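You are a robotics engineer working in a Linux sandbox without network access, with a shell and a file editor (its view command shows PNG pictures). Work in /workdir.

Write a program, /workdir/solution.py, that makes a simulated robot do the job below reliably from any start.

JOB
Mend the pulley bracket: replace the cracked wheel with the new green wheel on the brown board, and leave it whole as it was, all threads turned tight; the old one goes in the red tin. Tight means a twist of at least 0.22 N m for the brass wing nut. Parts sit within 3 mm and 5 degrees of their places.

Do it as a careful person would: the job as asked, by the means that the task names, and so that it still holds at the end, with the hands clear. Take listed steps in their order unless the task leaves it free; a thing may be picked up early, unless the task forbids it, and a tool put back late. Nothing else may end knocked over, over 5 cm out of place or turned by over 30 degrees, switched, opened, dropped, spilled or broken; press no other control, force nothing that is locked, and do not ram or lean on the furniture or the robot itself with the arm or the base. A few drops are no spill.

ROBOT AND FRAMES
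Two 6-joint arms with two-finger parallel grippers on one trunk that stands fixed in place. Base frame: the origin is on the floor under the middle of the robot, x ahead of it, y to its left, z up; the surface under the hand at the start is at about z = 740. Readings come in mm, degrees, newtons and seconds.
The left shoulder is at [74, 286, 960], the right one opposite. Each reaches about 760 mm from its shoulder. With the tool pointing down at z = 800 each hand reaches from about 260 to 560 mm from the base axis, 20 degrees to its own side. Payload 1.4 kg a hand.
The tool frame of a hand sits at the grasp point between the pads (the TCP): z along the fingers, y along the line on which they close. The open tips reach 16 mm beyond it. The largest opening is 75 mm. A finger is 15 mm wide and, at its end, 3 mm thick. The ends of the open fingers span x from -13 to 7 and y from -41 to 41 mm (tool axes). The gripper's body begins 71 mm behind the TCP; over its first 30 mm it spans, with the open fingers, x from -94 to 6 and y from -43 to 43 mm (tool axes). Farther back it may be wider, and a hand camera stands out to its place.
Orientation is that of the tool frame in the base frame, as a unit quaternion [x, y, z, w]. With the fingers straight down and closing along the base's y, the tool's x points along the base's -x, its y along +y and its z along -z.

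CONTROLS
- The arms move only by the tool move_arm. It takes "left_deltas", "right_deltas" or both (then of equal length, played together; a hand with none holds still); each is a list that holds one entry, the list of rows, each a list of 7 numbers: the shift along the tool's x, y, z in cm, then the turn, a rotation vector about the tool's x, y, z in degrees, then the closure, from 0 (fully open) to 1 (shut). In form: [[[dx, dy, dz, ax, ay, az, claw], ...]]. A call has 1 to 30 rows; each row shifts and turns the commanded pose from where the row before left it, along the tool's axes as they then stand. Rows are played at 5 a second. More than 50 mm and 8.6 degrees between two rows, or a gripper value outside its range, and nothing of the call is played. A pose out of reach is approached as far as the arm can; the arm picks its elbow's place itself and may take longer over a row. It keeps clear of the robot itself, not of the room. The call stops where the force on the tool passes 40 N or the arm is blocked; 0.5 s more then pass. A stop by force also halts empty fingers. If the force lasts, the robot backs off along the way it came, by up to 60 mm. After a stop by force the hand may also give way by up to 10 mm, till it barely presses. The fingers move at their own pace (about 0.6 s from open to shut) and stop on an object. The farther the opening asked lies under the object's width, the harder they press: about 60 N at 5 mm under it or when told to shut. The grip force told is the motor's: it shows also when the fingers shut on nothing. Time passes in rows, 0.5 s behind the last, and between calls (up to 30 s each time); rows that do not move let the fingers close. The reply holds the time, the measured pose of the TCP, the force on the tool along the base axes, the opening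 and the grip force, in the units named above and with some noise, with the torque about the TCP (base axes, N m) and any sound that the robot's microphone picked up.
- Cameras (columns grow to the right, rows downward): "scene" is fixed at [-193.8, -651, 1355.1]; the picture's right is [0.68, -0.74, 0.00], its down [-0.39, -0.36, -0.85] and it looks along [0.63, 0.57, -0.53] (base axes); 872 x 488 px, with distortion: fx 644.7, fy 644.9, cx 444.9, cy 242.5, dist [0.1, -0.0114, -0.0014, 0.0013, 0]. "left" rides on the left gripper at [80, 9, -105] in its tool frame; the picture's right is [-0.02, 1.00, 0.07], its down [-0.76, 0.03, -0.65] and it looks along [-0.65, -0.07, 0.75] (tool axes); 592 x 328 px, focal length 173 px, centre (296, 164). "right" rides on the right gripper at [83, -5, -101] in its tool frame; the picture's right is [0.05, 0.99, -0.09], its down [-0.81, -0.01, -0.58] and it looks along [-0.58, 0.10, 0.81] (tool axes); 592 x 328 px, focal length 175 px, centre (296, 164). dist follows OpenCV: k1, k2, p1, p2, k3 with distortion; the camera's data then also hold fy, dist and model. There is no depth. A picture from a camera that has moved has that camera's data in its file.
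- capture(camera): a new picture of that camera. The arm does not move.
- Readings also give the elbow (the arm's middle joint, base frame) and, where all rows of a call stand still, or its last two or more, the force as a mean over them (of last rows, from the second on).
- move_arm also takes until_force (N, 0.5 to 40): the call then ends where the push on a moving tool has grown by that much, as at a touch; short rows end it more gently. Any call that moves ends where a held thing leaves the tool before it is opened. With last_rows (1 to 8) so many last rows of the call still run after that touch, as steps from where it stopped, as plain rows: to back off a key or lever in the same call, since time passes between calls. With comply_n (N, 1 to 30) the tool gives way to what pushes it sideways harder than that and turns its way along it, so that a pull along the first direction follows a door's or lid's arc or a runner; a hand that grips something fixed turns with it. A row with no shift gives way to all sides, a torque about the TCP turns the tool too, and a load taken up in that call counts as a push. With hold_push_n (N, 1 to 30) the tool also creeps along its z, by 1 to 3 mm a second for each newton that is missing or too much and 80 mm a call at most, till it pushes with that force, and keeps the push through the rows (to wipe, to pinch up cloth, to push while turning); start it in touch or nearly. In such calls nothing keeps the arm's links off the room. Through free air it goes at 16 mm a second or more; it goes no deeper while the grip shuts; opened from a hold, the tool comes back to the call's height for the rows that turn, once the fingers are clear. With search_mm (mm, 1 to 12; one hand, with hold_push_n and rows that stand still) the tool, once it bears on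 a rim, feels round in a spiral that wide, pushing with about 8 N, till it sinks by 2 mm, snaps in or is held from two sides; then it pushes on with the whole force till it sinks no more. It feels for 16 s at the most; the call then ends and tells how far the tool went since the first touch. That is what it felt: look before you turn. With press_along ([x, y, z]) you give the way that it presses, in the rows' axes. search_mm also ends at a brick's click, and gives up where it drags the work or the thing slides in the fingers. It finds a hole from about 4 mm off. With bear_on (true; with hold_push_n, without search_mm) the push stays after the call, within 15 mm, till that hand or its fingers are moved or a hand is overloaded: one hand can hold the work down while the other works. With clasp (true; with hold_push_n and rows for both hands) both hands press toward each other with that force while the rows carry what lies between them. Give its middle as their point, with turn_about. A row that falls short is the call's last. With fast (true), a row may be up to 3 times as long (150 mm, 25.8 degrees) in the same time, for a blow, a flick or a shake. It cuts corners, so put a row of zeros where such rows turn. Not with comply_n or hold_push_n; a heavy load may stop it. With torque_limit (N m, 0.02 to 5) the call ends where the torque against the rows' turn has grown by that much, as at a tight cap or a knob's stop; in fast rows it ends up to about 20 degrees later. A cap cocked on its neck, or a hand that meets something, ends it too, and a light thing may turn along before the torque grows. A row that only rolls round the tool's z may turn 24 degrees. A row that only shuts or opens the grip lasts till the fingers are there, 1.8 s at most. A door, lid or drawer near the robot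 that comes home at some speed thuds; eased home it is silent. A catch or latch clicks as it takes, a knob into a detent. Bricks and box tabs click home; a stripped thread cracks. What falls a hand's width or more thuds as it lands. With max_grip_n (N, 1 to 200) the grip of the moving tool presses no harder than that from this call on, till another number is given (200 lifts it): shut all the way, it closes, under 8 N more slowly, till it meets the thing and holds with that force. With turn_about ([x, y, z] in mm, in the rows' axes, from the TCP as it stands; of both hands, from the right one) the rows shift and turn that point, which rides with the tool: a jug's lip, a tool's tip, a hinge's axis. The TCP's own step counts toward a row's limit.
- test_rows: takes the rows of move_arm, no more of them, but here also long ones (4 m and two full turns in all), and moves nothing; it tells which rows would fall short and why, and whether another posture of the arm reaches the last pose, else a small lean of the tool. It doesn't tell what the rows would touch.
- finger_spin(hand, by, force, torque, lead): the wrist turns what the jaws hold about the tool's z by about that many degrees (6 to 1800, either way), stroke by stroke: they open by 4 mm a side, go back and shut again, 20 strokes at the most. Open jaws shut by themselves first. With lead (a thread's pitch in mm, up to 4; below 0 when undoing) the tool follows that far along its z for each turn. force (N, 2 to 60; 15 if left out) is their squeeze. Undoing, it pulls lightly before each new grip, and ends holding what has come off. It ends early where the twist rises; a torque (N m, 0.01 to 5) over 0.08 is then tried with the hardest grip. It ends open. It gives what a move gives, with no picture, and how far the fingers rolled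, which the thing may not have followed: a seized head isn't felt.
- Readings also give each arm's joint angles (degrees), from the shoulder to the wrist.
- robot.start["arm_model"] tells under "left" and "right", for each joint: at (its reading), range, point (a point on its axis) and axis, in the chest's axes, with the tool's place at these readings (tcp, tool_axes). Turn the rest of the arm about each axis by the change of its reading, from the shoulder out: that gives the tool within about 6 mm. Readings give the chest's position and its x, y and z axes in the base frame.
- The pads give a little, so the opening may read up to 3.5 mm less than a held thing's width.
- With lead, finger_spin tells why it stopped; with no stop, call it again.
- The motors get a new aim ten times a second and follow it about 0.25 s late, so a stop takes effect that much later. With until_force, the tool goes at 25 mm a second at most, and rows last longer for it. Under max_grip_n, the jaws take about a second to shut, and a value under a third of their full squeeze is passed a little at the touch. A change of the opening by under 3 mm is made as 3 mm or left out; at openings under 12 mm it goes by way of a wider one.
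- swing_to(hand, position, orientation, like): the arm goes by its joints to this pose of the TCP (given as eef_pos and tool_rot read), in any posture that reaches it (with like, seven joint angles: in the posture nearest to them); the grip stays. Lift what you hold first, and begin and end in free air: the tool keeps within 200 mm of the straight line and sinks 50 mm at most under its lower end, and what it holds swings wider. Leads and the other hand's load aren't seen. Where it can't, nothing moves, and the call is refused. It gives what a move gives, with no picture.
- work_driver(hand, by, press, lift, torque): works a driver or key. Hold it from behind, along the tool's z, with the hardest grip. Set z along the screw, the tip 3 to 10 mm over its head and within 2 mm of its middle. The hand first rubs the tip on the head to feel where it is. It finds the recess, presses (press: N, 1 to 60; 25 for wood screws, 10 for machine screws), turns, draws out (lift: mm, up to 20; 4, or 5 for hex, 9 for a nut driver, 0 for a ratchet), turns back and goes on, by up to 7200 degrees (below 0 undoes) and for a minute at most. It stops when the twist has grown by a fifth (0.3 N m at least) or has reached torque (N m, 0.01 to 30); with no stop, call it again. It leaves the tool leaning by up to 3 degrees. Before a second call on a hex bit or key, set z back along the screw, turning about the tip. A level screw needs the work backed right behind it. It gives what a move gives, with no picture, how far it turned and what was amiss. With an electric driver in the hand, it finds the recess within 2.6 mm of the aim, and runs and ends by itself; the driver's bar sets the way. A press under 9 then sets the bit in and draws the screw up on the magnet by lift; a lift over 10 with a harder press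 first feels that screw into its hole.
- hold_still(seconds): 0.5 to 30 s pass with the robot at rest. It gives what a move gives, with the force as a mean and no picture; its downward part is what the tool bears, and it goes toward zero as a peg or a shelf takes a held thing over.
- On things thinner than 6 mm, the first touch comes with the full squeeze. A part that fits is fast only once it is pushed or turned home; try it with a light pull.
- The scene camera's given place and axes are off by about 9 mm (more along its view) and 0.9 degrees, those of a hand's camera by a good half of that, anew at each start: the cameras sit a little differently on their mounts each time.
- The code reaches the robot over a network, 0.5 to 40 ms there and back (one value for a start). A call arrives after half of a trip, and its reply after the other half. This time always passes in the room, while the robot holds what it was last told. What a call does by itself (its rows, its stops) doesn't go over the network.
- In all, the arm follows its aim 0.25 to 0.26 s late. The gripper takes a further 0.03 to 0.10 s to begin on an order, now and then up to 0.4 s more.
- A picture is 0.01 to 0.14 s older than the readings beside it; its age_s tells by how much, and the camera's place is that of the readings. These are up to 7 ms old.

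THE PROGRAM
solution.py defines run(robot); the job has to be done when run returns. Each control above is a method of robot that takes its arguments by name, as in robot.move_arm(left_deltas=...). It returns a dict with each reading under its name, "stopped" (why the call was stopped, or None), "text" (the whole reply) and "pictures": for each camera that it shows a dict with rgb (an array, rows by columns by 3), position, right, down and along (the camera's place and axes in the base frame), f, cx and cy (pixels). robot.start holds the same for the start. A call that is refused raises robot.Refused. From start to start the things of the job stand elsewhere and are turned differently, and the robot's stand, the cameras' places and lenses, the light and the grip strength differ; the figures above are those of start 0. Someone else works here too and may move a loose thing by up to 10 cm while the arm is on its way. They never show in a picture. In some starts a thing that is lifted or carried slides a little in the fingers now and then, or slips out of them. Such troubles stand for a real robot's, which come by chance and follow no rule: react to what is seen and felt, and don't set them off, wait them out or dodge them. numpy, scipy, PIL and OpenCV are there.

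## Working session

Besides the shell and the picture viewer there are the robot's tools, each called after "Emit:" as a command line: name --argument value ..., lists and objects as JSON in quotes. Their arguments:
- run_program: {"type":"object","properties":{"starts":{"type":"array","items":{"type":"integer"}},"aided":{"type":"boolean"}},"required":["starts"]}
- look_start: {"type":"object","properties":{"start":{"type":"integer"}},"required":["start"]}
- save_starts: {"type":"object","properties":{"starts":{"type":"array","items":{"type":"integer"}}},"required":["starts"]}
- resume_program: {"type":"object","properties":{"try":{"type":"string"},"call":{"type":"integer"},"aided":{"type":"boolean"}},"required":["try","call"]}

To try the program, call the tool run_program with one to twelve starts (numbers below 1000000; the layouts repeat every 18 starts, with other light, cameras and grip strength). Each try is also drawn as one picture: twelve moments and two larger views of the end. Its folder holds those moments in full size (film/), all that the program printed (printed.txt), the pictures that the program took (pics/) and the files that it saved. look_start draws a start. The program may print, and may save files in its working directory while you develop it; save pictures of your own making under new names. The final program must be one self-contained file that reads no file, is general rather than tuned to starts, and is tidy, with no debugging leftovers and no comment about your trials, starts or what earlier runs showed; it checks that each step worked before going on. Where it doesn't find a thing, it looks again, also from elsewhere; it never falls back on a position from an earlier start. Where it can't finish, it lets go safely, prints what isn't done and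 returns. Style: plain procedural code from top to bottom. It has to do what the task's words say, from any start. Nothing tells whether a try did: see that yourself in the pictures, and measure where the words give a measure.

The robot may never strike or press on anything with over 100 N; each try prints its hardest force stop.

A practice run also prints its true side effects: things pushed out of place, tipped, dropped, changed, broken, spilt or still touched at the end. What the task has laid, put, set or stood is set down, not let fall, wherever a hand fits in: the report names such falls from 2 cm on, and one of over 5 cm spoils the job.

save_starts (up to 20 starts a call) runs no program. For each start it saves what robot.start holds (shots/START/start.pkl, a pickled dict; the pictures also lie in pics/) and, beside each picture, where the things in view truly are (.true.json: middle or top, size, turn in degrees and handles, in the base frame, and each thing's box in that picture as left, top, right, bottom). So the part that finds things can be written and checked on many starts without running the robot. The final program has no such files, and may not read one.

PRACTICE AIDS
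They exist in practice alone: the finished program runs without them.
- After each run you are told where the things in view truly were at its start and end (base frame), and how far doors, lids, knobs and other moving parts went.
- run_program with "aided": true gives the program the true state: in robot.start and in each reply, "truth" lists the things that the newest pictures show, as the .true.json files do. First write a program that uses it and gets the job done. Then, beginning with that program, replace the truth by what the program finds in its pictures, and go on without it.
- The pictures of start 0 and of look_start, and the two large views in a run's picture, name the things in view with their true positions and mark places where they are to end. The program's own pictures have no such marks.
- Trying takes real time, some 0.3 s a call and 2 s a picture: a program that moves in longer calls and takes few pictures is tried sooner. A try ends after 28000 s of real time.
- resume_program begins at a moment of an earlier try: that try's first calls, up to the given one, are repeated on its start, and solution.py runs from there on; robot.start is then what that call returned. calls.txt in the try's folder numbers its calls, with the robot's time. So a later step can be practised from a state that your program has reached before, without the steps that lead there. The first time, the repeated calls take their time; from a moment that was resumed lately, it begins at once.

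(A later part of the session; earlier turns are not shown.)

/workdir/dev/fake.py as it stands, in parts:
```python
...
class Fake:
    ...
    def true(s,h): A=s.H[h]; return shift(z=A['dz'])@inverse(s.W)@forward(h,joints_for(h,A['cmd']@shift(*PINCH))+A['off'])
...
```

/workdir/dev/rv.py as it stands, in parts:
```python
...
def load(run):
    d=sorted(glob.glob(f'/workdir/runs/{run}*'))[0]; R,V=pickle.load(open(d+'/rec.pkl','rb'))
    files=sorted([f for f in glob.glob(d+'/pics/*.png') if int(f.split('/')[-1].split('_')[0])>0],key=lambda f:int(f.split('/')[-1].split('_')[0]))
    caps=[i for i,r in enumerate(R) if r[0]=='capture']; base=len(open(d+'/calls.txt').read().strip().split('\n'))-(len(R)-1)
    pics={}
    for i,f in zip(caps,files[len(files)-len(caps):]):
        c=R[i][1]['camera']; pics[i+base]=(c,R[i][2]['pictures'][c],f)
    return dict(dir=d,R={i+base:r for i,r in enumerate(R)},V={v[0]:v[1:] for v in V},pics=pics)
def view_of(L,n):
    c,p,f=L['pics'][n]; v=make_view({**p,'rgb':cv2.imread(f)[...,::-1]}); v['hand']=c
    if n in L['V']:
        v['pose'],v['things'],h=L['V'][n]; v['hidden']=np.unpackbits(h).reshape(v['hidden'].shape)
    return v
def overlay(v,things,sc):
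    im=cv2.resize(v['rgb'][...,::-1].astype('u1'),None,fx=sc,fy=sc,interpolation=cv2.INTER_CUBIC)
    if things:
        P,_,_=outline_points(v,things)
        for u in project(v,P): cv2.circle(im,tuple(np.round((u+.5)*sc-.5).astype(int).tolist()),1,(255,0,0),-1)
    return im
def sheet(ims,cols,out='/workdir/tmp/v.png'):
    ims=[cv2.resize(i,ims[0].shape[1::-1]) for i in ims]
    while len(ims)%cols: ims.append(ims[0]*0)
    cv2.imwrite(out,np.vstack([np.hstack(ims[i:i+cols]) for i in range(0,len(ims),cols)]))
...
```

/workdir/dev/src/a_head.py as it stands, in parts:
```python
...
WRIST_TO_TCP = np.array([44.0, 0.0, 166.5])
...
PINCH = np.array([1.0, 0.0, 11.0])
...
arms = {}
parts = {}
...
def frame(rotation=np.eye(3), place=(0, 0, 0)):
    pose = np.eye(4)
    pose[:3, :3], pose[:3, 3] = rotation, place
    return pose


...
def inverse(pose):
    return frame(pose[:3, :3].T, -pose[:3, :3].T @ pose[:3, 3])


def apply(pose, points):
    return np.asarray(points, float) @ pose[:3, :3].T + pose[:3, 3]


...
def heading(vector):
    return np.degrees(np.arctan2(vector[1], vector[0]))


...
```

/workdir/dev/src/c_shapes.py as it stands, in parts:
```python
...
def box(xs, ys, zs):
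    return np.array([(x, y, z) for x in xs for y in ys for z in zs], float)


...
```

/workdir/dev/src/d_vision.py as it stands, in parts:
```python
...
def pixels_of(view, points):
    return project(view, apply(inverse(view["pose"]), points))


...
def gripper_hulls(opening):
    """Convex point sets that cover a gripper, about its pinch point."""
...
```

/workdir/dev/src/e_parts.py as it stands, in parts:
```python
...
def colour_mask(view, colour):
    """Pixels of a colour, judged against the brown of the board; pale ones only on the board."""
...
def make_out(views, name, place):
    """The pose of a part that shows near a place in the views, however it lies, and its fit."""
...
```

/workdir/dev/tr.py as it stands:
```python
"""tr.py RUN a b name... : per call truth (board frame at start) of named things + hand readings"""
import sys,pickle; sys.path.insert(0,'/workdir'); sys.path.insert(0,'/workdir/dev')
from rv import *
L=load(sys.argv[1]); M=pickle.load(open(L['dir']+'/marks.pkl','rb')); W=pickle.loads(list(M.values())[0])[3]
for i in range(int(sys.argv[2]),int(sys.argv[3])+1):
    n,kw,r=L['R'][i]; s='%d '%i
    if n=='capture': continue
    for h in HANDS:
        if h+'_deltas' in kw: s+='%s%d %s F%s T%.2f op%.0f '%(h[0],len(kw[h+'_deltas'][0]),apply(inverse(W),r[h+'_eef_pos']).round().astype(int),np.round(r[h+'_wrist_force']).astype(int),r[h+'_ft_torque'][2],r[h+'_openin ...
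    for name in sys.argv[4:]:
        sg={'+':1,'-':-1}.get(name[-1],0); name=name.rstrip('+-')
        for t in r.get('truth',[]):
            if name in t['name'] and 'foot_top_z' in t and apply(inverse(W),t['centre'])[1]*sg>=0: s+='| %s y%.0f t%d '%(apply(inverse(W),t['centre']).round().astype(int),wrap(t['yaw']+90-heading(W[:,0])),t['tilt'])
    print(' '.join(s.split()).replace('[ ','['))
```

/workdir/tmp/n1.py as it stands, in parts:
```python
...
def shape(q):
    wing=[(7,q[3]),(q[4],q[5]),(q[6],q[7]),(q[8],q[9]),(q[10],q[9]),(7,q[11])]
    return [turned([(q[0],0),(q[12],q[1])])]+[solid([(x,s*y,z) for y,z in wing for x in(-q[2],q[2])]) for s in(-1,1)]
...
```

```bash
cd /workdir; python3 dev/rv.py 020_start44 1.5 2 - 318r 322r 325r 330r
```

```text
(no output)
```

View /workdir/tmp/v.png

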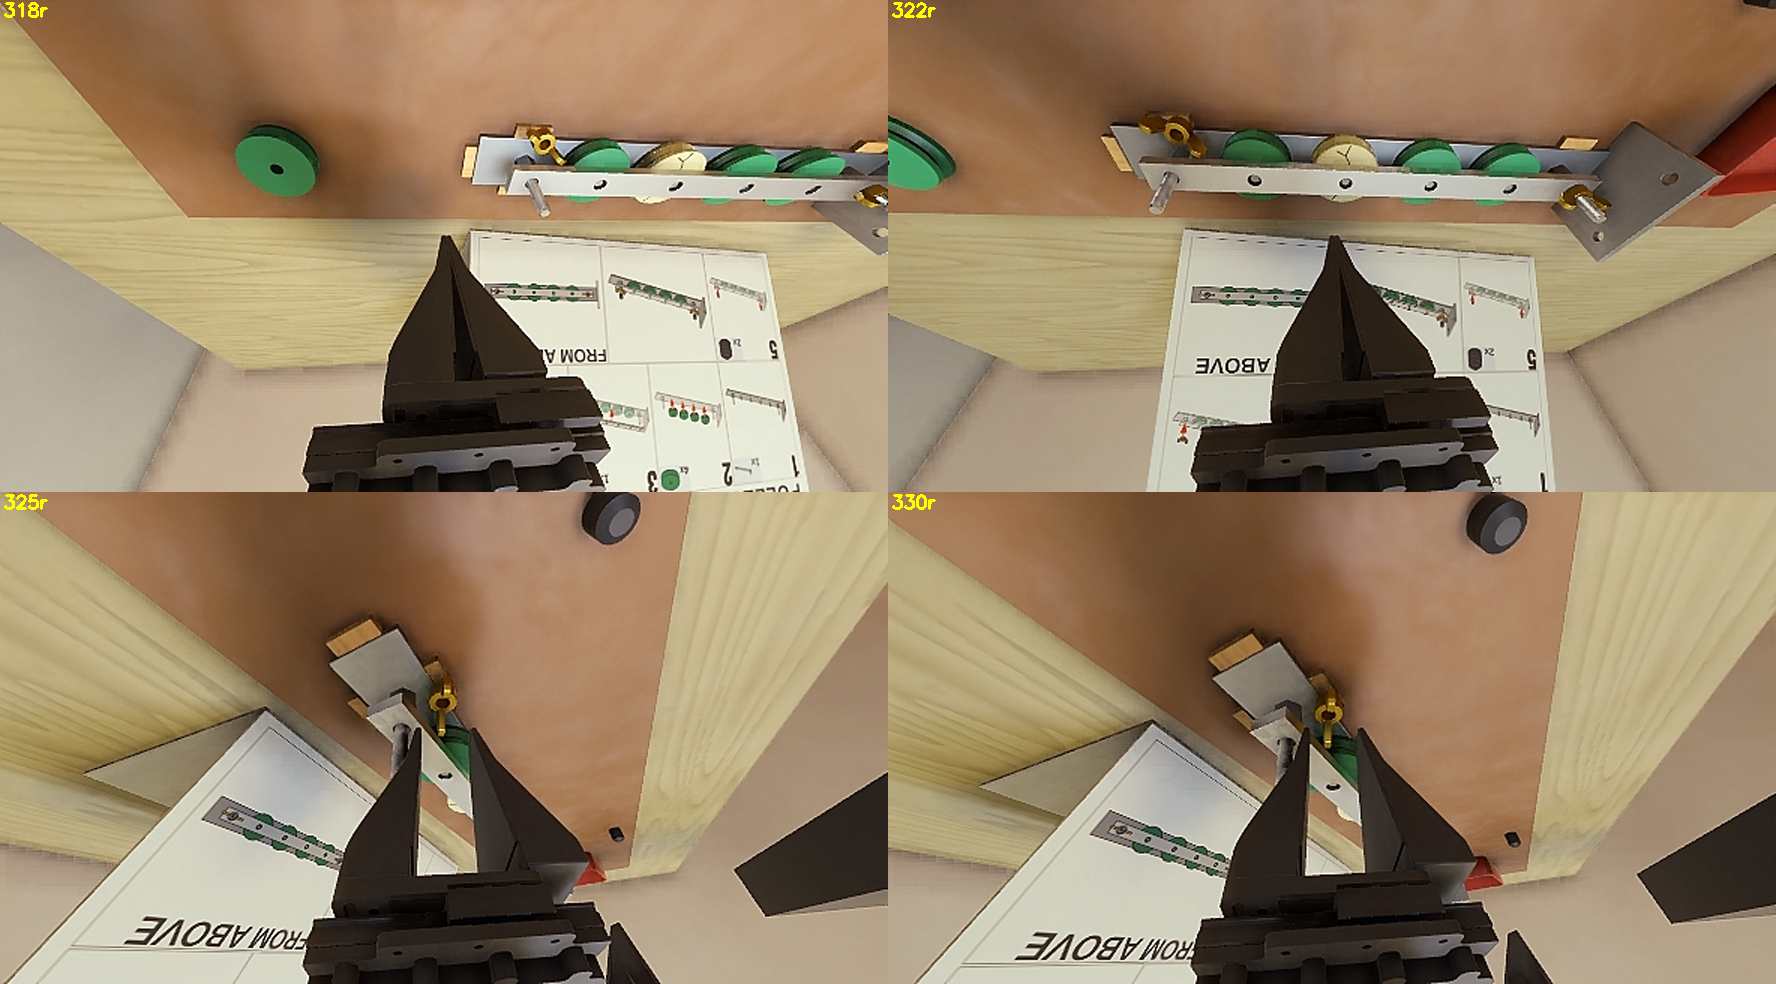

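```bash
cd /workdir; W=150 dev/lr 020_start38 470 810 | head -90
```

```text
474 examine lnut [-105. 75. 12.] 0.92 123 [-94.5 75.4 12. ] y27 t122 err [0.8 -0.9 -0.3] -0 T121
474 choose llnut 3 [(1.1, -152, -40)]
475 choose llnut 3 [(1.1, -152, -40)]
477 see lnut 0.93 60 [-94.6 75. 12. ] y44 t122 err [0.5 -0.6 -0.3] 17 T121
481 see lnut 0.91 69 [-94.6 75.5 12. ] y34 t121 err [0.5 -0.4 -0.2] 7 T121
481 !!TROUBLE something lay under the fingers
483 choose llnut 3 [(1.1, -153, -40)]
484 choose llnut 3 [(1.1, -153, -40)]
486 see lnut 0.93 64 [-95. 76.2 12.1] y18 t120 err [0.4 -0.5 0. ] -9 T121
490 see lnut 0.94 63 [-95. 76. 12.1] y21 t121 err [0.4 -0.7 -0. ] -7 T121
497 grip lnut 39.10 0.92 [-95.1 77.4 12.4] y28 t122 err [0.3 -0.7 0. ] 2 T121 [8.4 3.1 0.2]
497 choose llnut 1 [(4.4, -25, 45)]
499 lay lnut [-122.8 137.7 11.8] y-36 t37 err [-0.2 -0.5 0.8] -3 T36
510 patch lnut [-105. 126. 8.] 0.47
516 examine lnut [-105. 126. 8.] 0.83 139 [-110.4 128.3 12. ] y155 t122 err [0.6 -0.7 -0.3] 1 T121
516 choose llnut 1 [(2.6, -24, -4)]
517 choose llnut 1 [(2.6, -24, -4)]
519 see lnut 0.75 53 [-110.5 127.9 12. ] y155 t122 err [0.5 -1.1 -0.3] 0 T121
523 see lnut 0.87 75 [-110.3 128.3 12. ] y155 t122 err [0.7 -0.8 -0.3] 0 T121
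532 grip lnut 38.80 0.87 [-110.4 128.6 12. ] y155 t122 err [0.6 -0.4 -0.3] 0 T121 [-11.7 5.6 5.7]
532 choose llnut 1 [(4.5, -25, 45)]
534 lay lnut [-133.9 140.9 23.9] y-26 t73 err [0.3 -1.1 0.8] 1 T72
544 patch lnut [-117. 134. 8.] 0.27
550 examine lnut [-117. 134. 8.] 0.82 136 [-121.7 135.8 12. ] y155 t122 err [0.5 -0.8 -0.3] 1 T121
550 choose llnut 1 [(2.2, -24, -10)]
551 choose llnut 1 [(2.2, -24, -10)]
553 see lnut 0.83 53 [-121.6 135.7 12. ] y154 t122 err [0.5 -1.1 -0.3] -0 T121
556 see lnut 0.79 69 [-121.7 135.8 12. ] y155 t122 err [0.5 -0.8 -0.3] 1 T121
560 grip lnut 38.80 0.85 [-122. 135.1 12. ] y148 t122 err [0.4 -1. -0.3] -7 T121 [-10.3 4.3 5. ]
560 choose llnut 1 [(4.4, -25, 45)]
562 lay lnut [-131.9 140.4 21. ] y-16 t68 err [0.2 -1. -0.2] 10 T67
571 patch lnut [-112. 133. 8.] 0.38
577 examine lnut [-112. 133. 8.] 0.86 141 [-117.4 135.8 12. ] y153 t122 err [0.5 -0.3 -0.3] 0 T121
577 choose llnut 1 [(2.2, -27, -10)]
578 choose llnut 1 [(2.2, -27, -10)]
580 see lnut 0.83 52 [-117.6 135.9 12. ] y161 t122 err [0.1 -0.6 -0.3] 8 T121
584 see lnut 0.87 72 [-118. 135.2 12.1] y154 t120 err [-0. -1.1 0. ] 1 T121
591 grip lnut 38.80 0.52 [-117.6 136.6 12.1] y164 t120 err [-0.6 -2.9 0. ] 11 T120 [-11.6 4.3 5.4]
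591 choose llnut 1 [(4.3, -25, 45)]
593 lay lnut [-134.5 139.1 20.7] y-27 t68 err [-0.6 -3.7 1.3] -4 T69
602 patch lnut [-116. 134. 8.] 0.26
608 examine lnut [-116. 134. 8.] 0.79 130 [-120.9 135.2 12. ] y158 t122 err [0.3 -0.1 -0.3] 0 T121
608 choose llnut 1 [(2.2, -22, -10)]
609 choose llnut 1 [(2.2, -22, -10)]
611 see lnut 0.78 50 [-120.9 135. 12. ] y158 t122 err [0.3 -0.3 -0.3] 0 T121
613 see lnut 0.84 72 [-121.3 135.3 12. ] y157 t122 err [-0.1 -0.1 -0.3] -0 T121
618 grip lnut 38.80 0.83 [-121.1 136.1 12. ] y159 t122 err [0.3 -1. -0.3] 1 T121 [-11.1 4.2 4.9]
618 choose llnut 1 [(5.0, -25, 45)]
620 lay lnut [-131.7 141.6 20.9] y-28 t68 err [1.3 -1. -0.4] -3 T67
629 patch lnut [-114. 133. 8.] 0.38
635 examine lnut [-114. 133. 8.] 0.87 146 [-118.7 134.8 12. ] y156 t122 err [0.4 -0.9 -0.3] 0 T121
635 choose llnut 1 [(2.2, -24, -10)]
636 choose llnut 1 [(2.2, -24, -10)]
638 see lnut 0.82 52 [-118.8 135. 12. ] y162 t122 err [0. -1.2 -0.3] 7 T121
642 see lnut 0.92 77 [-118.6 134.7 12.1] y155 t120 err [0.7 -1. 0.1] -0 T121
650 grip lnut 38.80 0.91 [-119.3 134.8 12.1] y155 t120 err [-0. 0.1 0.1] -1 T121 [-10.4 5.1 5.3]
650 choose llnut 1 [(4.1, -25, 45)]
652 lay lnut [-135.8 141.7 21.8] y-24 t68 err [0.1 -0.2 -0.4] 3 T68
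663 patch lnut [-115. 132. 8.] 0.35
669 examine lnut [-115. 132. 8.] 0.83 134 [-119.7 133.5 12. ] y155 t122 err [0.4 -0.2 -0.3] 0 T121
669 !!TROUBLE the lnut would not stand
671 choose llnut 1 [(2.2, -25, -10)]
672 choose llnut 1 [(2.2, -25, -10)]
674 see lnut 0.80 50 [-119.8 133.1 12. ] y155 t122 err [0.3 -0.6 -0.3] 0 T121
676 see lnut 0.89 76 [-119.9 133.4 12. ] y155 t122 err [0.2 -0.3 -0.3] 1 T121
683 grip lnut 38.80 0.89 [-119.9 133.4 12. ] y154 t122 err [0.1 -0.4 -0.3] -1 T121 [-10. 4.7 5.2]
683 choose llnut 1 [(4.2, -25, 45)]
685 lay lnut [-131.3 141.1 21. ] y-25 t68 err [0.6 -0.9 0.8] 2 T67
694 patch lnut [-113. 133. 8.] 0.26
700 examine lnut [-113. 133. 8.] 0.85 139 [-118.3 135.2 12. ] y155 t122 err [0.7 -0.6 -0.3] 0 T121
700 choose llnut 1 [(2.2, -25, -10)]
701 choose llnut 1 [(2.2, -25, -10)]
703 see lnut 0.83 52 [-118.4 134.7 12. ] y155 t122 err [0.7 -1.1 -0.3] 1 T121
705 see lnut 0.79 65 [-118.8 134.5 12. ] y147 t122 err [0.5 -0.8 -0.3] -7 T121
710 grip lnut 39.10 0.88 [-118.6 135.5 12.2] y155 t122 err [0.5 -0.2 -0.1] 0 T121 [-10.9 5.3 3.6]
710 choose llnut 1 [(5.8, -25, 45)]
712 lay lnut [-130.8 141.5 20.4] y-35 t68 err [-0. -0.9 0.1] -5 T67
722 patch lnut [-113. 133. 8.] 0.34
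728 examine lnut [-113. 133. 8.] 0.80 131 [-118. 134.6 12. ] y155 t122 err [0.1 -0.1 -0.3] 1 T121
728 choose llnut 1 [(2.2, -24, -10)]
729 choose llnut 1 [(2.2, -24, -10)]
731 see lnut 0.77 49 [-118.1 134.4 12. ] y156 t122 err [0. -0.3 -0.3] 1 T121
734 see lnut 0.81 70 [-118.2 134.4 12. ] y156 t122 err [-0.1 -0.3 -0.3] 1 T121
740 grip lnut 39.10 0.88 [-118.4 134.5 12. ] y149 t122 err [-0.1 -0.5 -0.3] -6 T121 [-10.3 4.1 5. ]
740 choose llnut 1 [(4.3, -25, 45)]
742 lay lnut [-134.3 140.6 21.8] y-17 t68 err [0.9 -0.6 0.5] 10 T67
752 patch lnut [-114. 132. 8.] 0.42
758 examine lnut [-114. 132. 8.] 0.80 129 [-118.8 133.6 12. ] y155 t122 err [0.3 -1.1 -0.3] -0 T121
758 choose llnut 1 [(2.2, -24, -10)]
759 choose llnut 1 [(2.2, -24, -10)]
```

```bash
cd /workdir; W=150 dev/lr 020_start42 325 380 | head -20
```

```text
326 grip rnut 15.00 0.59 [-121.3 -135.5 0. ] y121 t0 err [0.4 -0.3 0. ] -0 T0 [-0.4 -0.3 -9.6]
329 DROP rnut 0.27 [([-82.2, -155. , 8. , -101.6, 90. ]), ([-0. , 155.3, 42. , 0.4, 0. ])]
334 patch rnut [-80. -159. 7.] 1.50
340 examine rnut [-80. -159. 7.] 0.48 57 [-83.3 -165. 8.4] y-11 t88 err [0.7 -0.1 0.8] -89 T90
344 patch rnut [-76. -154. 8.] 5.97
346 patch rnut [-81. -162. 7.] 5.85
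348 patch rnut [-87. -156. 7.] 0.55
357 patch rnut [-84. -156. 7.] 0.51
361 patch rnut [-74. -161. 12.] 1.64
375 !!TROUBLE the rnut was not found
379 patch rnut [-76. -154. 8.] 1.58
```

```bash
cd /workdir; cat > tmp/c1.py <<'E'
import sys; sys.path.insert(0,'/workdir'); sys.path.insert(0,'/workdir/dev')
from rv import *
# c1.py RUN x,y,z half scale cols calls...
L=load(sys.argv[1]); p=np.array(list(map(float,sys.argv[2].split(',')))); h=int(sys.argv[3]); sc=int(sys.argv[4]); ims=[]
for a in sys.argv[6:]:
    v=view_of(L,int(a)); u=pixels_of(v,p).round().astype(int)
    im=np.pad(v['rgb'][...,::-1].astype('u1'),((200,200),(200,200),(0,0)))[u[1]+200-h:u[1]+200+h,u[0]+200-h:u[0]+200+h]
    im=cv2.resize(im,None,fx=sc,fy=sc,interpolation=cv2.INTER_CUBIC); cv2.putText(im,a,(3,16),0,0.6,(0,255,255),2); ims.append(im)
sheet(ims,int(sys.argv[5]))
E
python3 tmp/c1.py 020_start42 -82,-157,8 30 6 3 336 338 340; python3 dev/tr.py 020_start38 476 483 nut+; python3 dev/tr.py 020_start38 487 508 nut+
```

```text
476 l14 [-113 64 44] F[1 0 1] T0.00 op52 | [-103 72 7] y-153 t121
478 l4 [-109 60 44] F[-2 4 2] T0.02 op52 | [-103 72 7] y-153 t121
479 l1 [-110 61 45] F[-2 4 1] T-0.02 op52 | [-103 72 7] y-153 t121
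480 l3 [-110 63 25] F[-3 4 12] T-0.42 op51 | [-103 72 7] y-153 t121
482 l9 [-110 65 102] F[0 0 -2] T0.02 op52 r9 [-82 -219 120] F[0 0 0] T0.03 op0 | [-103 72 7] y-153 t121
483 l10 [-81 219 120] F[2 0 -1] T-0.02 op52 r10 [-82 -219 120] F[0 -1 1] T0.04 op0 | [-103 72 7] y-153 t121
487 l4 [-112 67 46] F[0 -1 -1] T0.01 op52 | [-103 72 7] y-153 t121
488 l1 [-112 66 46] F[1 0 -1] T0.02 op52 | [-103 72 7] y-153 t121
489 l3 [-110 65 24] F[-4 3 6] T0.05 op52 | [-103 72 7] y-153 t121
491 l1 [-110 65 24] F[-1 2 3] T0.02 op52 | [-103 72 7] y-153 t121
492 l1 [-110 65 22] F[-3 1 5] T0.05 op52 | [-103 72 7] y-153 t121
493 l1 [-110 65 22] F[-3 -1 7] T0.10 op52 | [-103 72 7] y-153 t121
494 l1 [-110 65 22] F[-4 -1 9] T0.10 op52 | [-103 72 7] y-153 t121
495 l1 [-109 65 22] F[-4 -1 13] T0.25 op52 | [-103 72 7] y-153 t121
496 l2 [-110 68 21] F[-4 1 8] T0.06 op39 | [-103 74 7] y-154 t121
498 l18 [-127 138 27] F[0 0 1] T-0.01 op39 | [-118 135 19] y-34 t36
500 l3 [-125 134 20] F[0 1 4] T-0.02 op39 | [-114 132 13] y-34 t45
501 l1 [-123 134 19] F[-1 1 4] T-0.01 op39 | [-113 132 12] y-34 t51
502 l1 [-122 133 18] F[0 0 5] T0.00 op39 | [-112 131 12] y-34 t56
503 l1 [-121 132 17] F[0 -1 5] T0.01 op39 | [-111 130 12] y-34 t61
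504 l1 [-120 132 16] F[-2 2 5] T-0.02 op39 | [-110 130 11] y-33 t66
505 l1 [-120 131 15] F[-2 1 8] T0.01 op39 | [-110 130 11] y-33 t71
506 l1 [-119 132 16] F[0 1 5] T0.01 op39 | [-109 129 11] y-33 t71
507 l2 [-119 131 16] F[0 -1 4] T0.00 op52 | [-103 125 7] y-26 t121
508 l3 [-127 136 40] F[1 -2 -2] T0.03 op52 | [-103 125 7] y-26 t121
```

View /workdir/tmp/v.png

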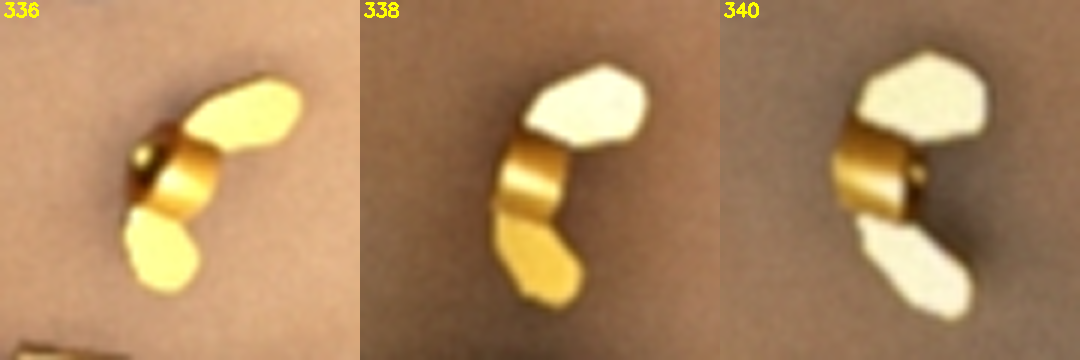

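```bash
cd /workdir; cat tmp/m1.py; cat dev/ed.py
```

```text
import sys,time,os; os.environ['OMP_NUM_THREADS']=os.environ['OPENBLAS_NUM_THREADS']='1'; sys.path.insert(0,'/workdir/dev')
from rv import *
H={'cap':8.5,'nut':10,'bar':4,'wheel':8,'tin':15}
def cases(s):
    L=load('018_start%d'%s); n=max(L['R']); M=pickle.load(open(L['dir']+'/marks.pkl','rb')); k=max(M); a,p,st_,W0=pickle.loads(M[k]); parts.clear(); parts.update(p); arms.update(a)
    W=bracket_frame(L,k+5); V=[view_of(L,i) for i in sorted(L['pics']) if i>k]; T={}
    for i in range(k,n+1):
        for t in L['R'][i][2].get('truth',[]):
            kind=t['name'].split()[-1]
            if 'foot_top_z' in t and kind in H:
                c=apply(inverse(W),t['centre'])
                if kind=='wheel' and abs(c[0])<3 and abs(c[2]-14)<2: continue
                name={'cap':HANDS[int(c[1]<0)]+' cap','nut':HANDS[int(c[1]<0)]+' nut','wheel':'new wheel' if 'green' in t['name'] else 'cracked wheel'}.get(kind,kind); T[name]=(c,t['tilt'])
    for name in sorted(T,key=lambda n:('bar','tin','wheel','nut','cap').index(parts[n]['kind'])):
        c,t=T[name]; vs=[v for v in V if in_sight(v,pixels_of(v,c[None]))[0]]
        vs.sort(key=lambda v:length(v['pose'][:3,3]+[100,0,0]-c)); yield name,c,t,vs[:4]
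if __name__=='__main__':
  ims=[]
  for s in map(int,sys.argv[2:]):
    for name,c,t,vs in cases(s):
        if not vs: continue
        kind=parts[name]['kind']; parts[name]['at']='lost'; t0=time.time(); pose,sh,cnt=make_out(vs,name,c+[3,-3,2]); G,F=state.get('dbg',(0,0))
        if pose is not None: parts[name].update(at='board',pose=pose)
        if sys.argv[1] not in('all',kind) and '%d%s'%(s,name.replace(' ','')) not in sys.argv[1]: continue
        o='%d %-13s T%-3d '%(s,name,t)
        if pose is not None:
            alt=[f[1] for f in F if f[0][:3,2]@pose[:3,2]<0.8]
            o+='t%-3d e%s %.2f %d alt %.2f'%(tilt(pose),(apply(pose,[0,0,H[kind]])-c).round(1),sh,cnt,max(alt,default=0))+' flat %.2f free %.2f'%(max([f[1] for f in F[:G]]+[0]),max([f[1] for f in F[G:]]+[0]))
        print(o,'%.0fs'%(time.time()-t0))
        for v in vs[:3]:
            u=pixels_of(v,c); r={'cap':20,'nut':30,'wheel':40,'tin':80,'bar':170}[kind]; sc=80/r
            im=overlay(v,[(kind,pose)] if pose is not None else None,sc); m=cv2.resize(colour_mask(v,parts[name]['colour']).astype('u1'),im.shape[1::-1],interpolation=0)
            cv2.drawContours(im,cv2.findContours(m,1,1)[0],-1,(0,0,255),1)
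            ims.append(crop(cv2.getRectSubPix(im,(160,160),tuple(u*sc)),None,1,'%d T%d'%(s,t)))
  sheet(ims,9)
import re,glob
def _f(key,rx=False):
    fs=[f for f in sorted(glob.glob('/workdir/dev/src/*.py')) if (re.search(key,open(f).read(),re.M) if rx else key in open(f).read())]; assert len(fs)==1,(key,fs); return fs[0]
def sub(a,b,f=None):
    f=f or _f(a); s=open(f).read(); assert s.count(a)==1,(f,a,s.count(a)); open(f,'w').write(s.replace(a,b))
def fn(new,name=None):
    name=name or re.search(r'def (\w+)',new).group(1); f=_f(r'^def %s\('%name,True)
    s=open(f).read(); m=re.search(r'^def %s\(.*?(?=^\n\n(?:def |# ---|[A-Z_]+ =)|\Z)'%name,s,re.S|re.M)
    open(f,'w').write(s[:m.start()]+new.strip('\n')+'\n'+s[m.end():] if new.strip() else s[:m.start()]+s[m.end():].lstrip('\n'))
```

```bash
cd /workdir; cat > tmp/m2.py <<'E'
import sys,time,os; os.environ['OMP_NUM_THREADS']=os.environ['OPENBLAS_NUM_THREADS']='1'; sys.path.insert(0,'/workdir/dev')
from rv import *
# m2.py RUN name x,y,z calls... : redo make_out on recorded views, overlay
L=load(sys.argv[1]); name=sys.argv[2]; c=np.array(list(map(float,sys.argv[3].split(',')))); ns=list(map(int,sys.argv[4:]))
M=pickle.load(open(L['dir']+'/marks.pkl','rb')); k=max(m for m in M if m<ns[0]); a,p,st_,W0=pickle.loads(M[k]); parts.update(p); arms.update(a)
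vs=[view_of(L,n) for n in ns]; kind=parts[name]['kind']; parts[name]['at']='lost'
pose,sh,cnt=make_out(vs,name,c); print(pose.round(2),sh,cnt); ims=[]
print([t for t in L['R'][ns[0]][2].get('truth',[]) if kind in t['name']][:2])
for v in vs:
    u=pixels_of(v,c); r={'cap':20,'nut':30,'wheel':40,'tin':80,'bar':170}[kind]; sc=180/r
    im=overlay(v,[(kind,pose)],sc); m=cv2.resize(colour_mask(v,parts[name]['colour']).astype('u1'),im.shape[1::-1],interpolation=0)
    cv2.drawContours(im,cv2.findContours(m,1,1)[0],-1,(0,0,255),1)
    ims.append(cv2.getRectSubPix(im,(360,360),tuple(u*sc)))
sheet(ims,3)
E
python3 tmp/m2.py 020_start42 'right nut' -80,-159,7 336 338 340
```

```text
[[   0.98    0.2     0.1   -82.63]
 [  -0.11    0.02    0.99 -164.73]
 [   0.19   -0.98    0.04    8.14]
 [   0.      0.      0.      1.  ]] 0.49419104234104516 63.75177952927783
[{'name': 'brass wing nut', 'centre': [407.0, 320.0, 796.0], 'size': [40.0, 16.0, 20.0], 'yaw': -76.0, 'tilt': 0, 'foot_top_z': [786.0, 806.0]}, {'name': 'brass wing nut', 'centre': [400.0, -1.0, 762.0], 'size': [40.0, 16.0, 20.0], 'yaw': -178.0, 'tilt': 90, 'foot_top_z': [749.0, 775.0]}]
```

View /workdir/tmp/v.png

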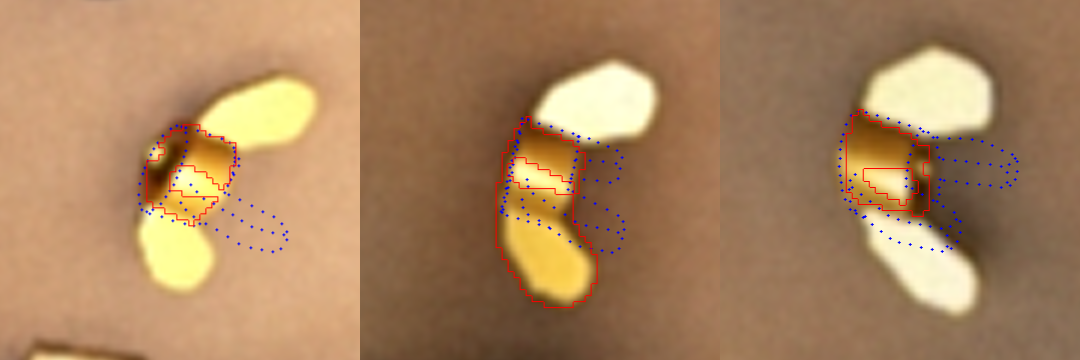

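```bash
cd /workdir; cat > tmp/t1.py <<'E'
import sys; sys.path.insert(0,'/workdir/dev')
from rv import *
L=load(sys.argv[1]); M=pickle.load(open(L['dir']+'/marks.pkl','rb')); W=pickle.loads(list(M.values())[0])[3]; h=sys.argv[2]
for i in map(int,sys.argv[3:]):
    r=L['R'][i][2]; R=Rotation.from_quat(r[h+'_tool_rot']).as_matrix()
    print(i,'F',(W[:3,:3].T@r[h+'_wrist_force']).round(1),'T',(W[:3,:3].T@r[h+'_ft_torque']).round(2),r[h+'_joint angles'])
E
python3 tmp/t1.py 020_start38 left 479 480 489 491 492 493 494 495; python3 dev/rv.py 020_start38 1.3 2 - 481r 490r; ls runs/020_start38/film | head -20
```

```text
479 F [-2.3  3.4  0.9] T [-0.04  0.07 -0.02] [53.8, 52.6, 0.0, 91.9, 37.7, 132.0, -103.8]
480 F [-3.4  4.1 12.5] T [-1.    0.91 -0.42] [53.7, 55.6, 0.0, 91.8, 35.0, 132.5, -103.7]
489 F [-3.8  2.9  5.9] T [0.1  0.15 0.05] [52.1, 46.5, 0.0, 112.9, 1.5, 127.0, -107.2]
491 F [-1.3  1.5  3.4] T [0.08 0.01 0.02] [52.5, 47.3, 0.0, 112.0, 2.4, 128.1, -106.9]
492 F [-3.   0.7  5. ] T [0.11 0.04 0.05] [52.4, 47.5, 0.0, 111.7, 2.7, 128.1, -106.6]
493 F [-3.4 -1.   7.1] T [0.2  0.13 0.1 ] [52.3, 47.5, 0.0, 111.4, 3.2, 127.9, -106.6]
494 F [-3.8 -1.3  9.1] T [0.21 0.14 0.1 ] [52.4, 47.6, 0.0, 111.5, 3.0, 128.0, -106.6]
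495 F [-3.7 -0.8 13.2] T [-0.05  1.32  0.25] [52.4, 47.7, 0.0, 111.5, 2.8, 128.1, -106.6]
00_0s.png
01_39s.png
02_86s.png
03_126s.png
04_180s.png
05_249s.png
06_390s.png
07_541s.png
08_668s.png
09_782s.png
10_962s.png
11_1070s.png
```

View /workdir/tmp/v.png

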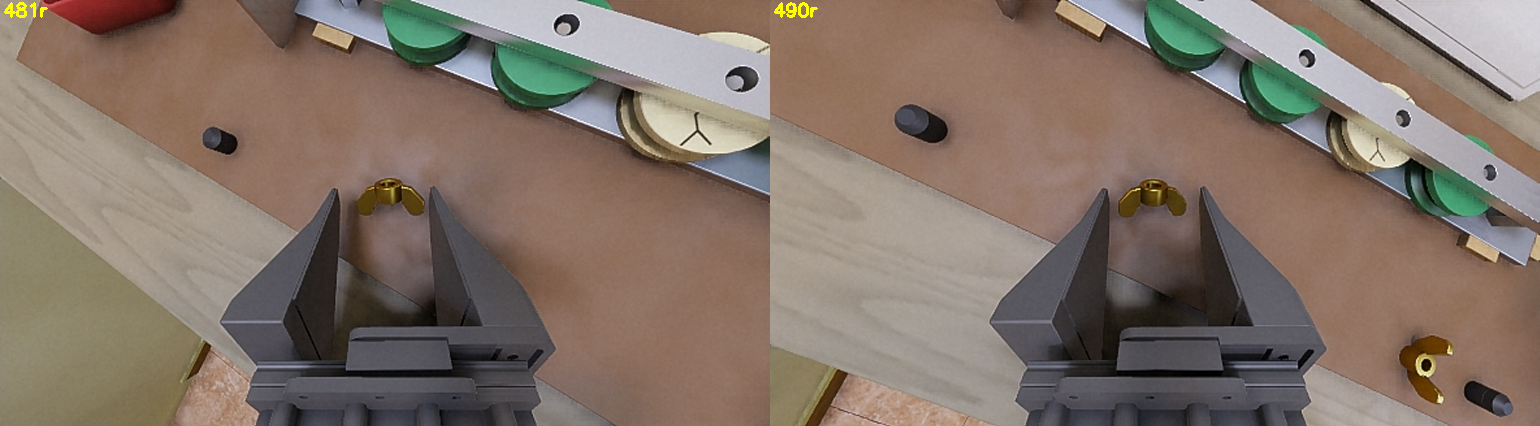

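```bash
cd /workdir; cat > tmp/t2.py <<'E'
import sys; sys.path.insert(0,'/workdir/dev')
from rv import *
L=load('020_start38'); M=pickle.load(open(L['dir']+'/marks.pkl','rb')); a,p,st_,W0=pickle.loads(M[max(M)]); ims=[]
for n in (481,490,497):
    v=view_of(L,n); H=v['pose']@inverse(a['left']['mount']); print(n,H[:3,3].round(1),H[2,:3].round(2),apply(H,box((-95,),(-43,43),(-82,-75))).round(0).tolist())
    im=overlay(v,None,2)
    for q,c in ((box((-94,6),(-43,43),(-71,))-PINCH,(0,0,255)),(np.vstack(gripper_hulls(52)[2:4]),(0,255,0))):
        for u in pixels_of(v,apply(H,q)): cv2.circle(im,tuple((u*2).round().astype(int).tolist()),3,c,-1)
    ims.append(im)
sheet(ims[1:2],1)
print(L['R'][0][2]['arm_model']['left'])
E
python3 tmp/t2.py | cut -c1-1500
```

```text
481 [-105.2   72.    15.4] [ 0.65 -0.18 -0.74] [[-235.0, 48.0, 22.0], [-232.0, 51.0, 17.0], [-194.0, -26.0, 7.0], [-191.0, -23.0, 2.0]]
490 [-103.8   71.5   13.8] [ 0.63  0.16 -0.76] [[-235.0, 53.0, 9.0], [-231.0, 54.0, 4.0], [-197.0, -23.0, 23.0], [-192.0, -22.0, 17.0]]
497 [-103.6   74.3   12.1] [ 0.65  0.13 -0.75] [[-234.0, 54.0, 6.0], [-230.0, 55.0, 1.0], [-195.0, -22.0, 17.0], [-190.0, -20.0, 12.0]]
{'at': [30.68, 15.06, 0.01, 90.16, 74.74, 89.71, 30.49], 'range': [[-148.0, 173.0], [-88.0, 118.0], [0.0, 0.0], [2.0, 175.0], [-88.0, 88.0], [2.0, 178.0], [-118.0, 118.0]], 'point': [[60.0, 300.0, -40.9], [77.2, 289.8, 0.0], [77.2, 289.8, 0.0], [136.2, 254.8, 254.9], [353.1, 126.1, 248.5], [387.1, 106.0, 174.5], [353.1, 126.0, 139.2]], 'axis': [[0.0, 0.0, -1.0], [0.5102, 0.8601, 0.0], [0.0, 0.0, 0.0], [0.5102, 0.8601, 0.0], [0.5102, 0.8601, 0.0], [0.8601, -0.5102, 0.0007], [0.0019, 0.0047, 1.0]], 'slides': [False, False, False, False, False, False, False], 'tcp': [308.8, 125.5, 8.3], 'tool_axes': [[-1.0, 0.0032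, 0.0019], [0.0032, 1.0, -0.0047], [-0.0019, -0.0047, -1.0]]}
```

View /workdir/tmp/v.png

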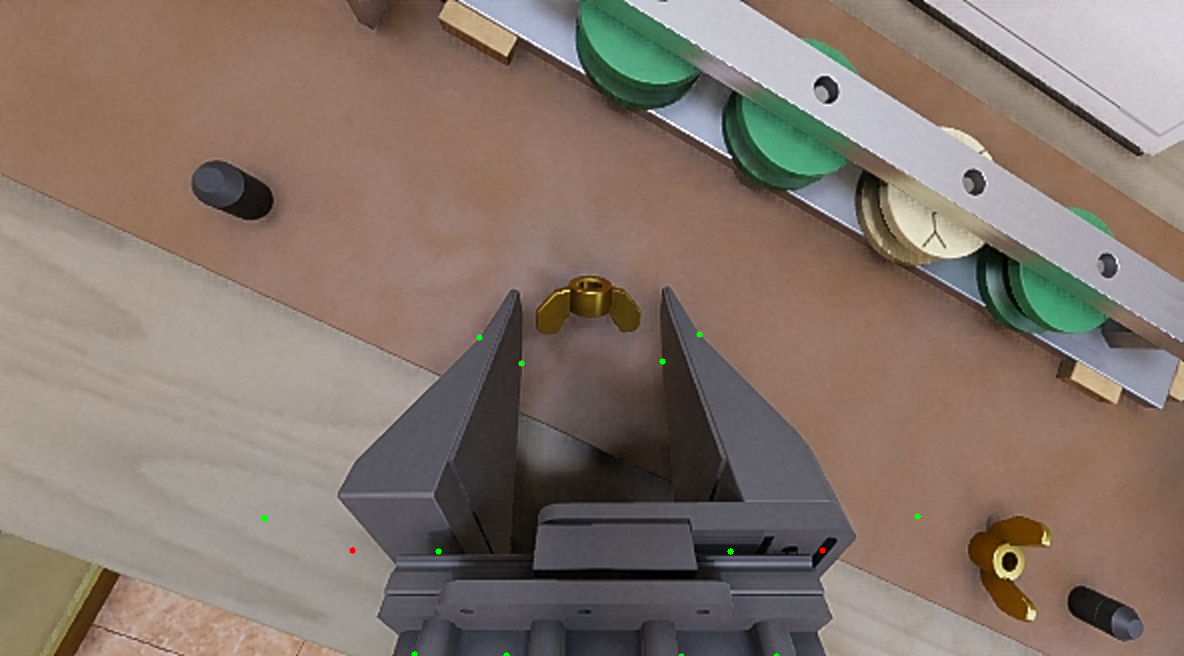

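```bash
cd /workdir; grep -a -n "DROP\|body" runs/020_start47/log.txt | cut -c1-260 | tail -8; cat > tmp/t3.py <<'E'
import sys,glob; sys.path.insert(0,'/workdir/dev')
from rv import *
for run in ('020_start47','020_start40'):
    L=load(run); M=pickle.load(open(L['dir']+'/marks.pkl','rb')); W=pickle.loads(list(M.values())[0])[3]; print(run,W[:3,3],heading(W[:,0]),[t['centre'] for t in L['R'][max(L['R'])][2].get('truth',[]) if 'cap' in t['name']])
    k=0
    for i,(n,kw,r) in L['R'].items():
        if 'body' in r['text'] and k<3:
            k+=1; h='left' if 'left_deltas' in kw else 'right'; P=frame(Rotation.from_quat(r[h+'_tool_rot']).as_matrix(),r[h+'_eef_pos']); print(i,h,r[h+'_eef_pos'],'cam',apply(P,[80,0,-105]).round(),'wrist',apply(P,-WRIST_TO_TCP).round(),r[h+'_joint angles'])
import json
for s in range(18):
    T=json.load(open(glob.glob('shots/%d/**/*scene*.true.json'%s,recursive=True)[0])); T=T if isinstance(T,list) else T['things']
    c=sorted([np.array(t['centre']) for t in T if t['name']=='thread cap'],key=lambda c:c[1]); print(s,((c[0]+c[-1])/2).round(),round(heading(c[-1]-c[0])-90),end='; ')
E
python3 tmp/t3.py
```

```text
58:[77 85s] DROP right cap 0.87 [array([-119.2, -194.8,    9. ,   23.5,    0. ]), array([  0. , 155.2,  65. ,  -0.5,   0. ])]
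77:[99 111s] DROP right cap 0.13 [array([-200.3, -152.3,    0. , -168.5,   90. ]), array([  0. , 155.2,  65. ,  -0.5,   0. ])]
81:[105 118s]    >> right hand out of reach, approached as far as the arm can: row 3 (row 3: the arm would meet the robot's body; short by 18.0 mm and 0.0 degrees)
85:[110 123s]    >> right hand out of reach, approached as far as the arm can: row 3 (row 3: the arm would meet the robot's body; short by 16.0 mm and 0.0 degrees)
89:[115 128s]    >> right hand out of reach, approached as far as the arm can: row 3 (row 3: the arm would meet the robot's body; short by 17.0 mm and 0.0 degrees)
93:[120 133s]    >> right hand out of reach, approached as far as the arm can: row 3 (row 3: the arm would meet the robot's body; short by 17.0 mm and 0.0 degrees)
97:[125 138s]    >> right hand out of reach, approached as far as the arm can: row 3 (row 3: the arm would meet the robot's body; short by 17.0 mm and 0.0 degrees)
020_start47 [462.5 -90.5 755. ] -12.468728269955108 [[496.0, 61.0, 820.0], [234.0, -196.0, 755.0]]
105 right [237.9, -263.0, 878.4] cam [ 136. -244.  960.] wrist [ 239. -267. 1051.] [10.6, -20.6, 0.0, 144.0, 42.9, 94.3, 21.5]
110 right [239.2, -263.2, 879.5] cam [ 137. -246.  962.] wrist [ 240. -269. 1052.] [9.9, -20.8, 0.0, 143.9, 42.9, 93.5, 20.7]
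115 right [238.9, -262.1, 878.2] cam [ 138. -244.  961.] wrist [ 241. -267. 1050.] [10.4, -20.1, 0.0, 143.7, 42.9, 93.8, 21.1]
020_start40 [536.5 -40.  756. ] 0.1848244541214967 [[535.0, 115.0, 820.0], [282.0, -297.0, 755.0]]
0 [ 486. -166.  812.] -6; 1 [ 510. -152.  807.] -10; 2 [535. -22. 806.] -1; 3 [505.  13. 804.] -2; 4 [536. -40. 820.] 0; 5 [520.  12. 816.] 6; 6 [444. 169. 819.] 14; 7 [465. -47. 810.] -2; 8 [460.  69. 818.] 3; 9 [464.  55. 812.] 0; 10 [476.  78. 808.] 14; 11 [462. -90. 820.] -12; 12 [482. -26. 810.] -3; 13 [498. -72. 822.] -12; 14 [473. -32. 821.] -9; 15 [463.   4. 818.] 5; 16 [ 510. -113.  804.] 1; 17 [504.  26. 802.] 9; 
```

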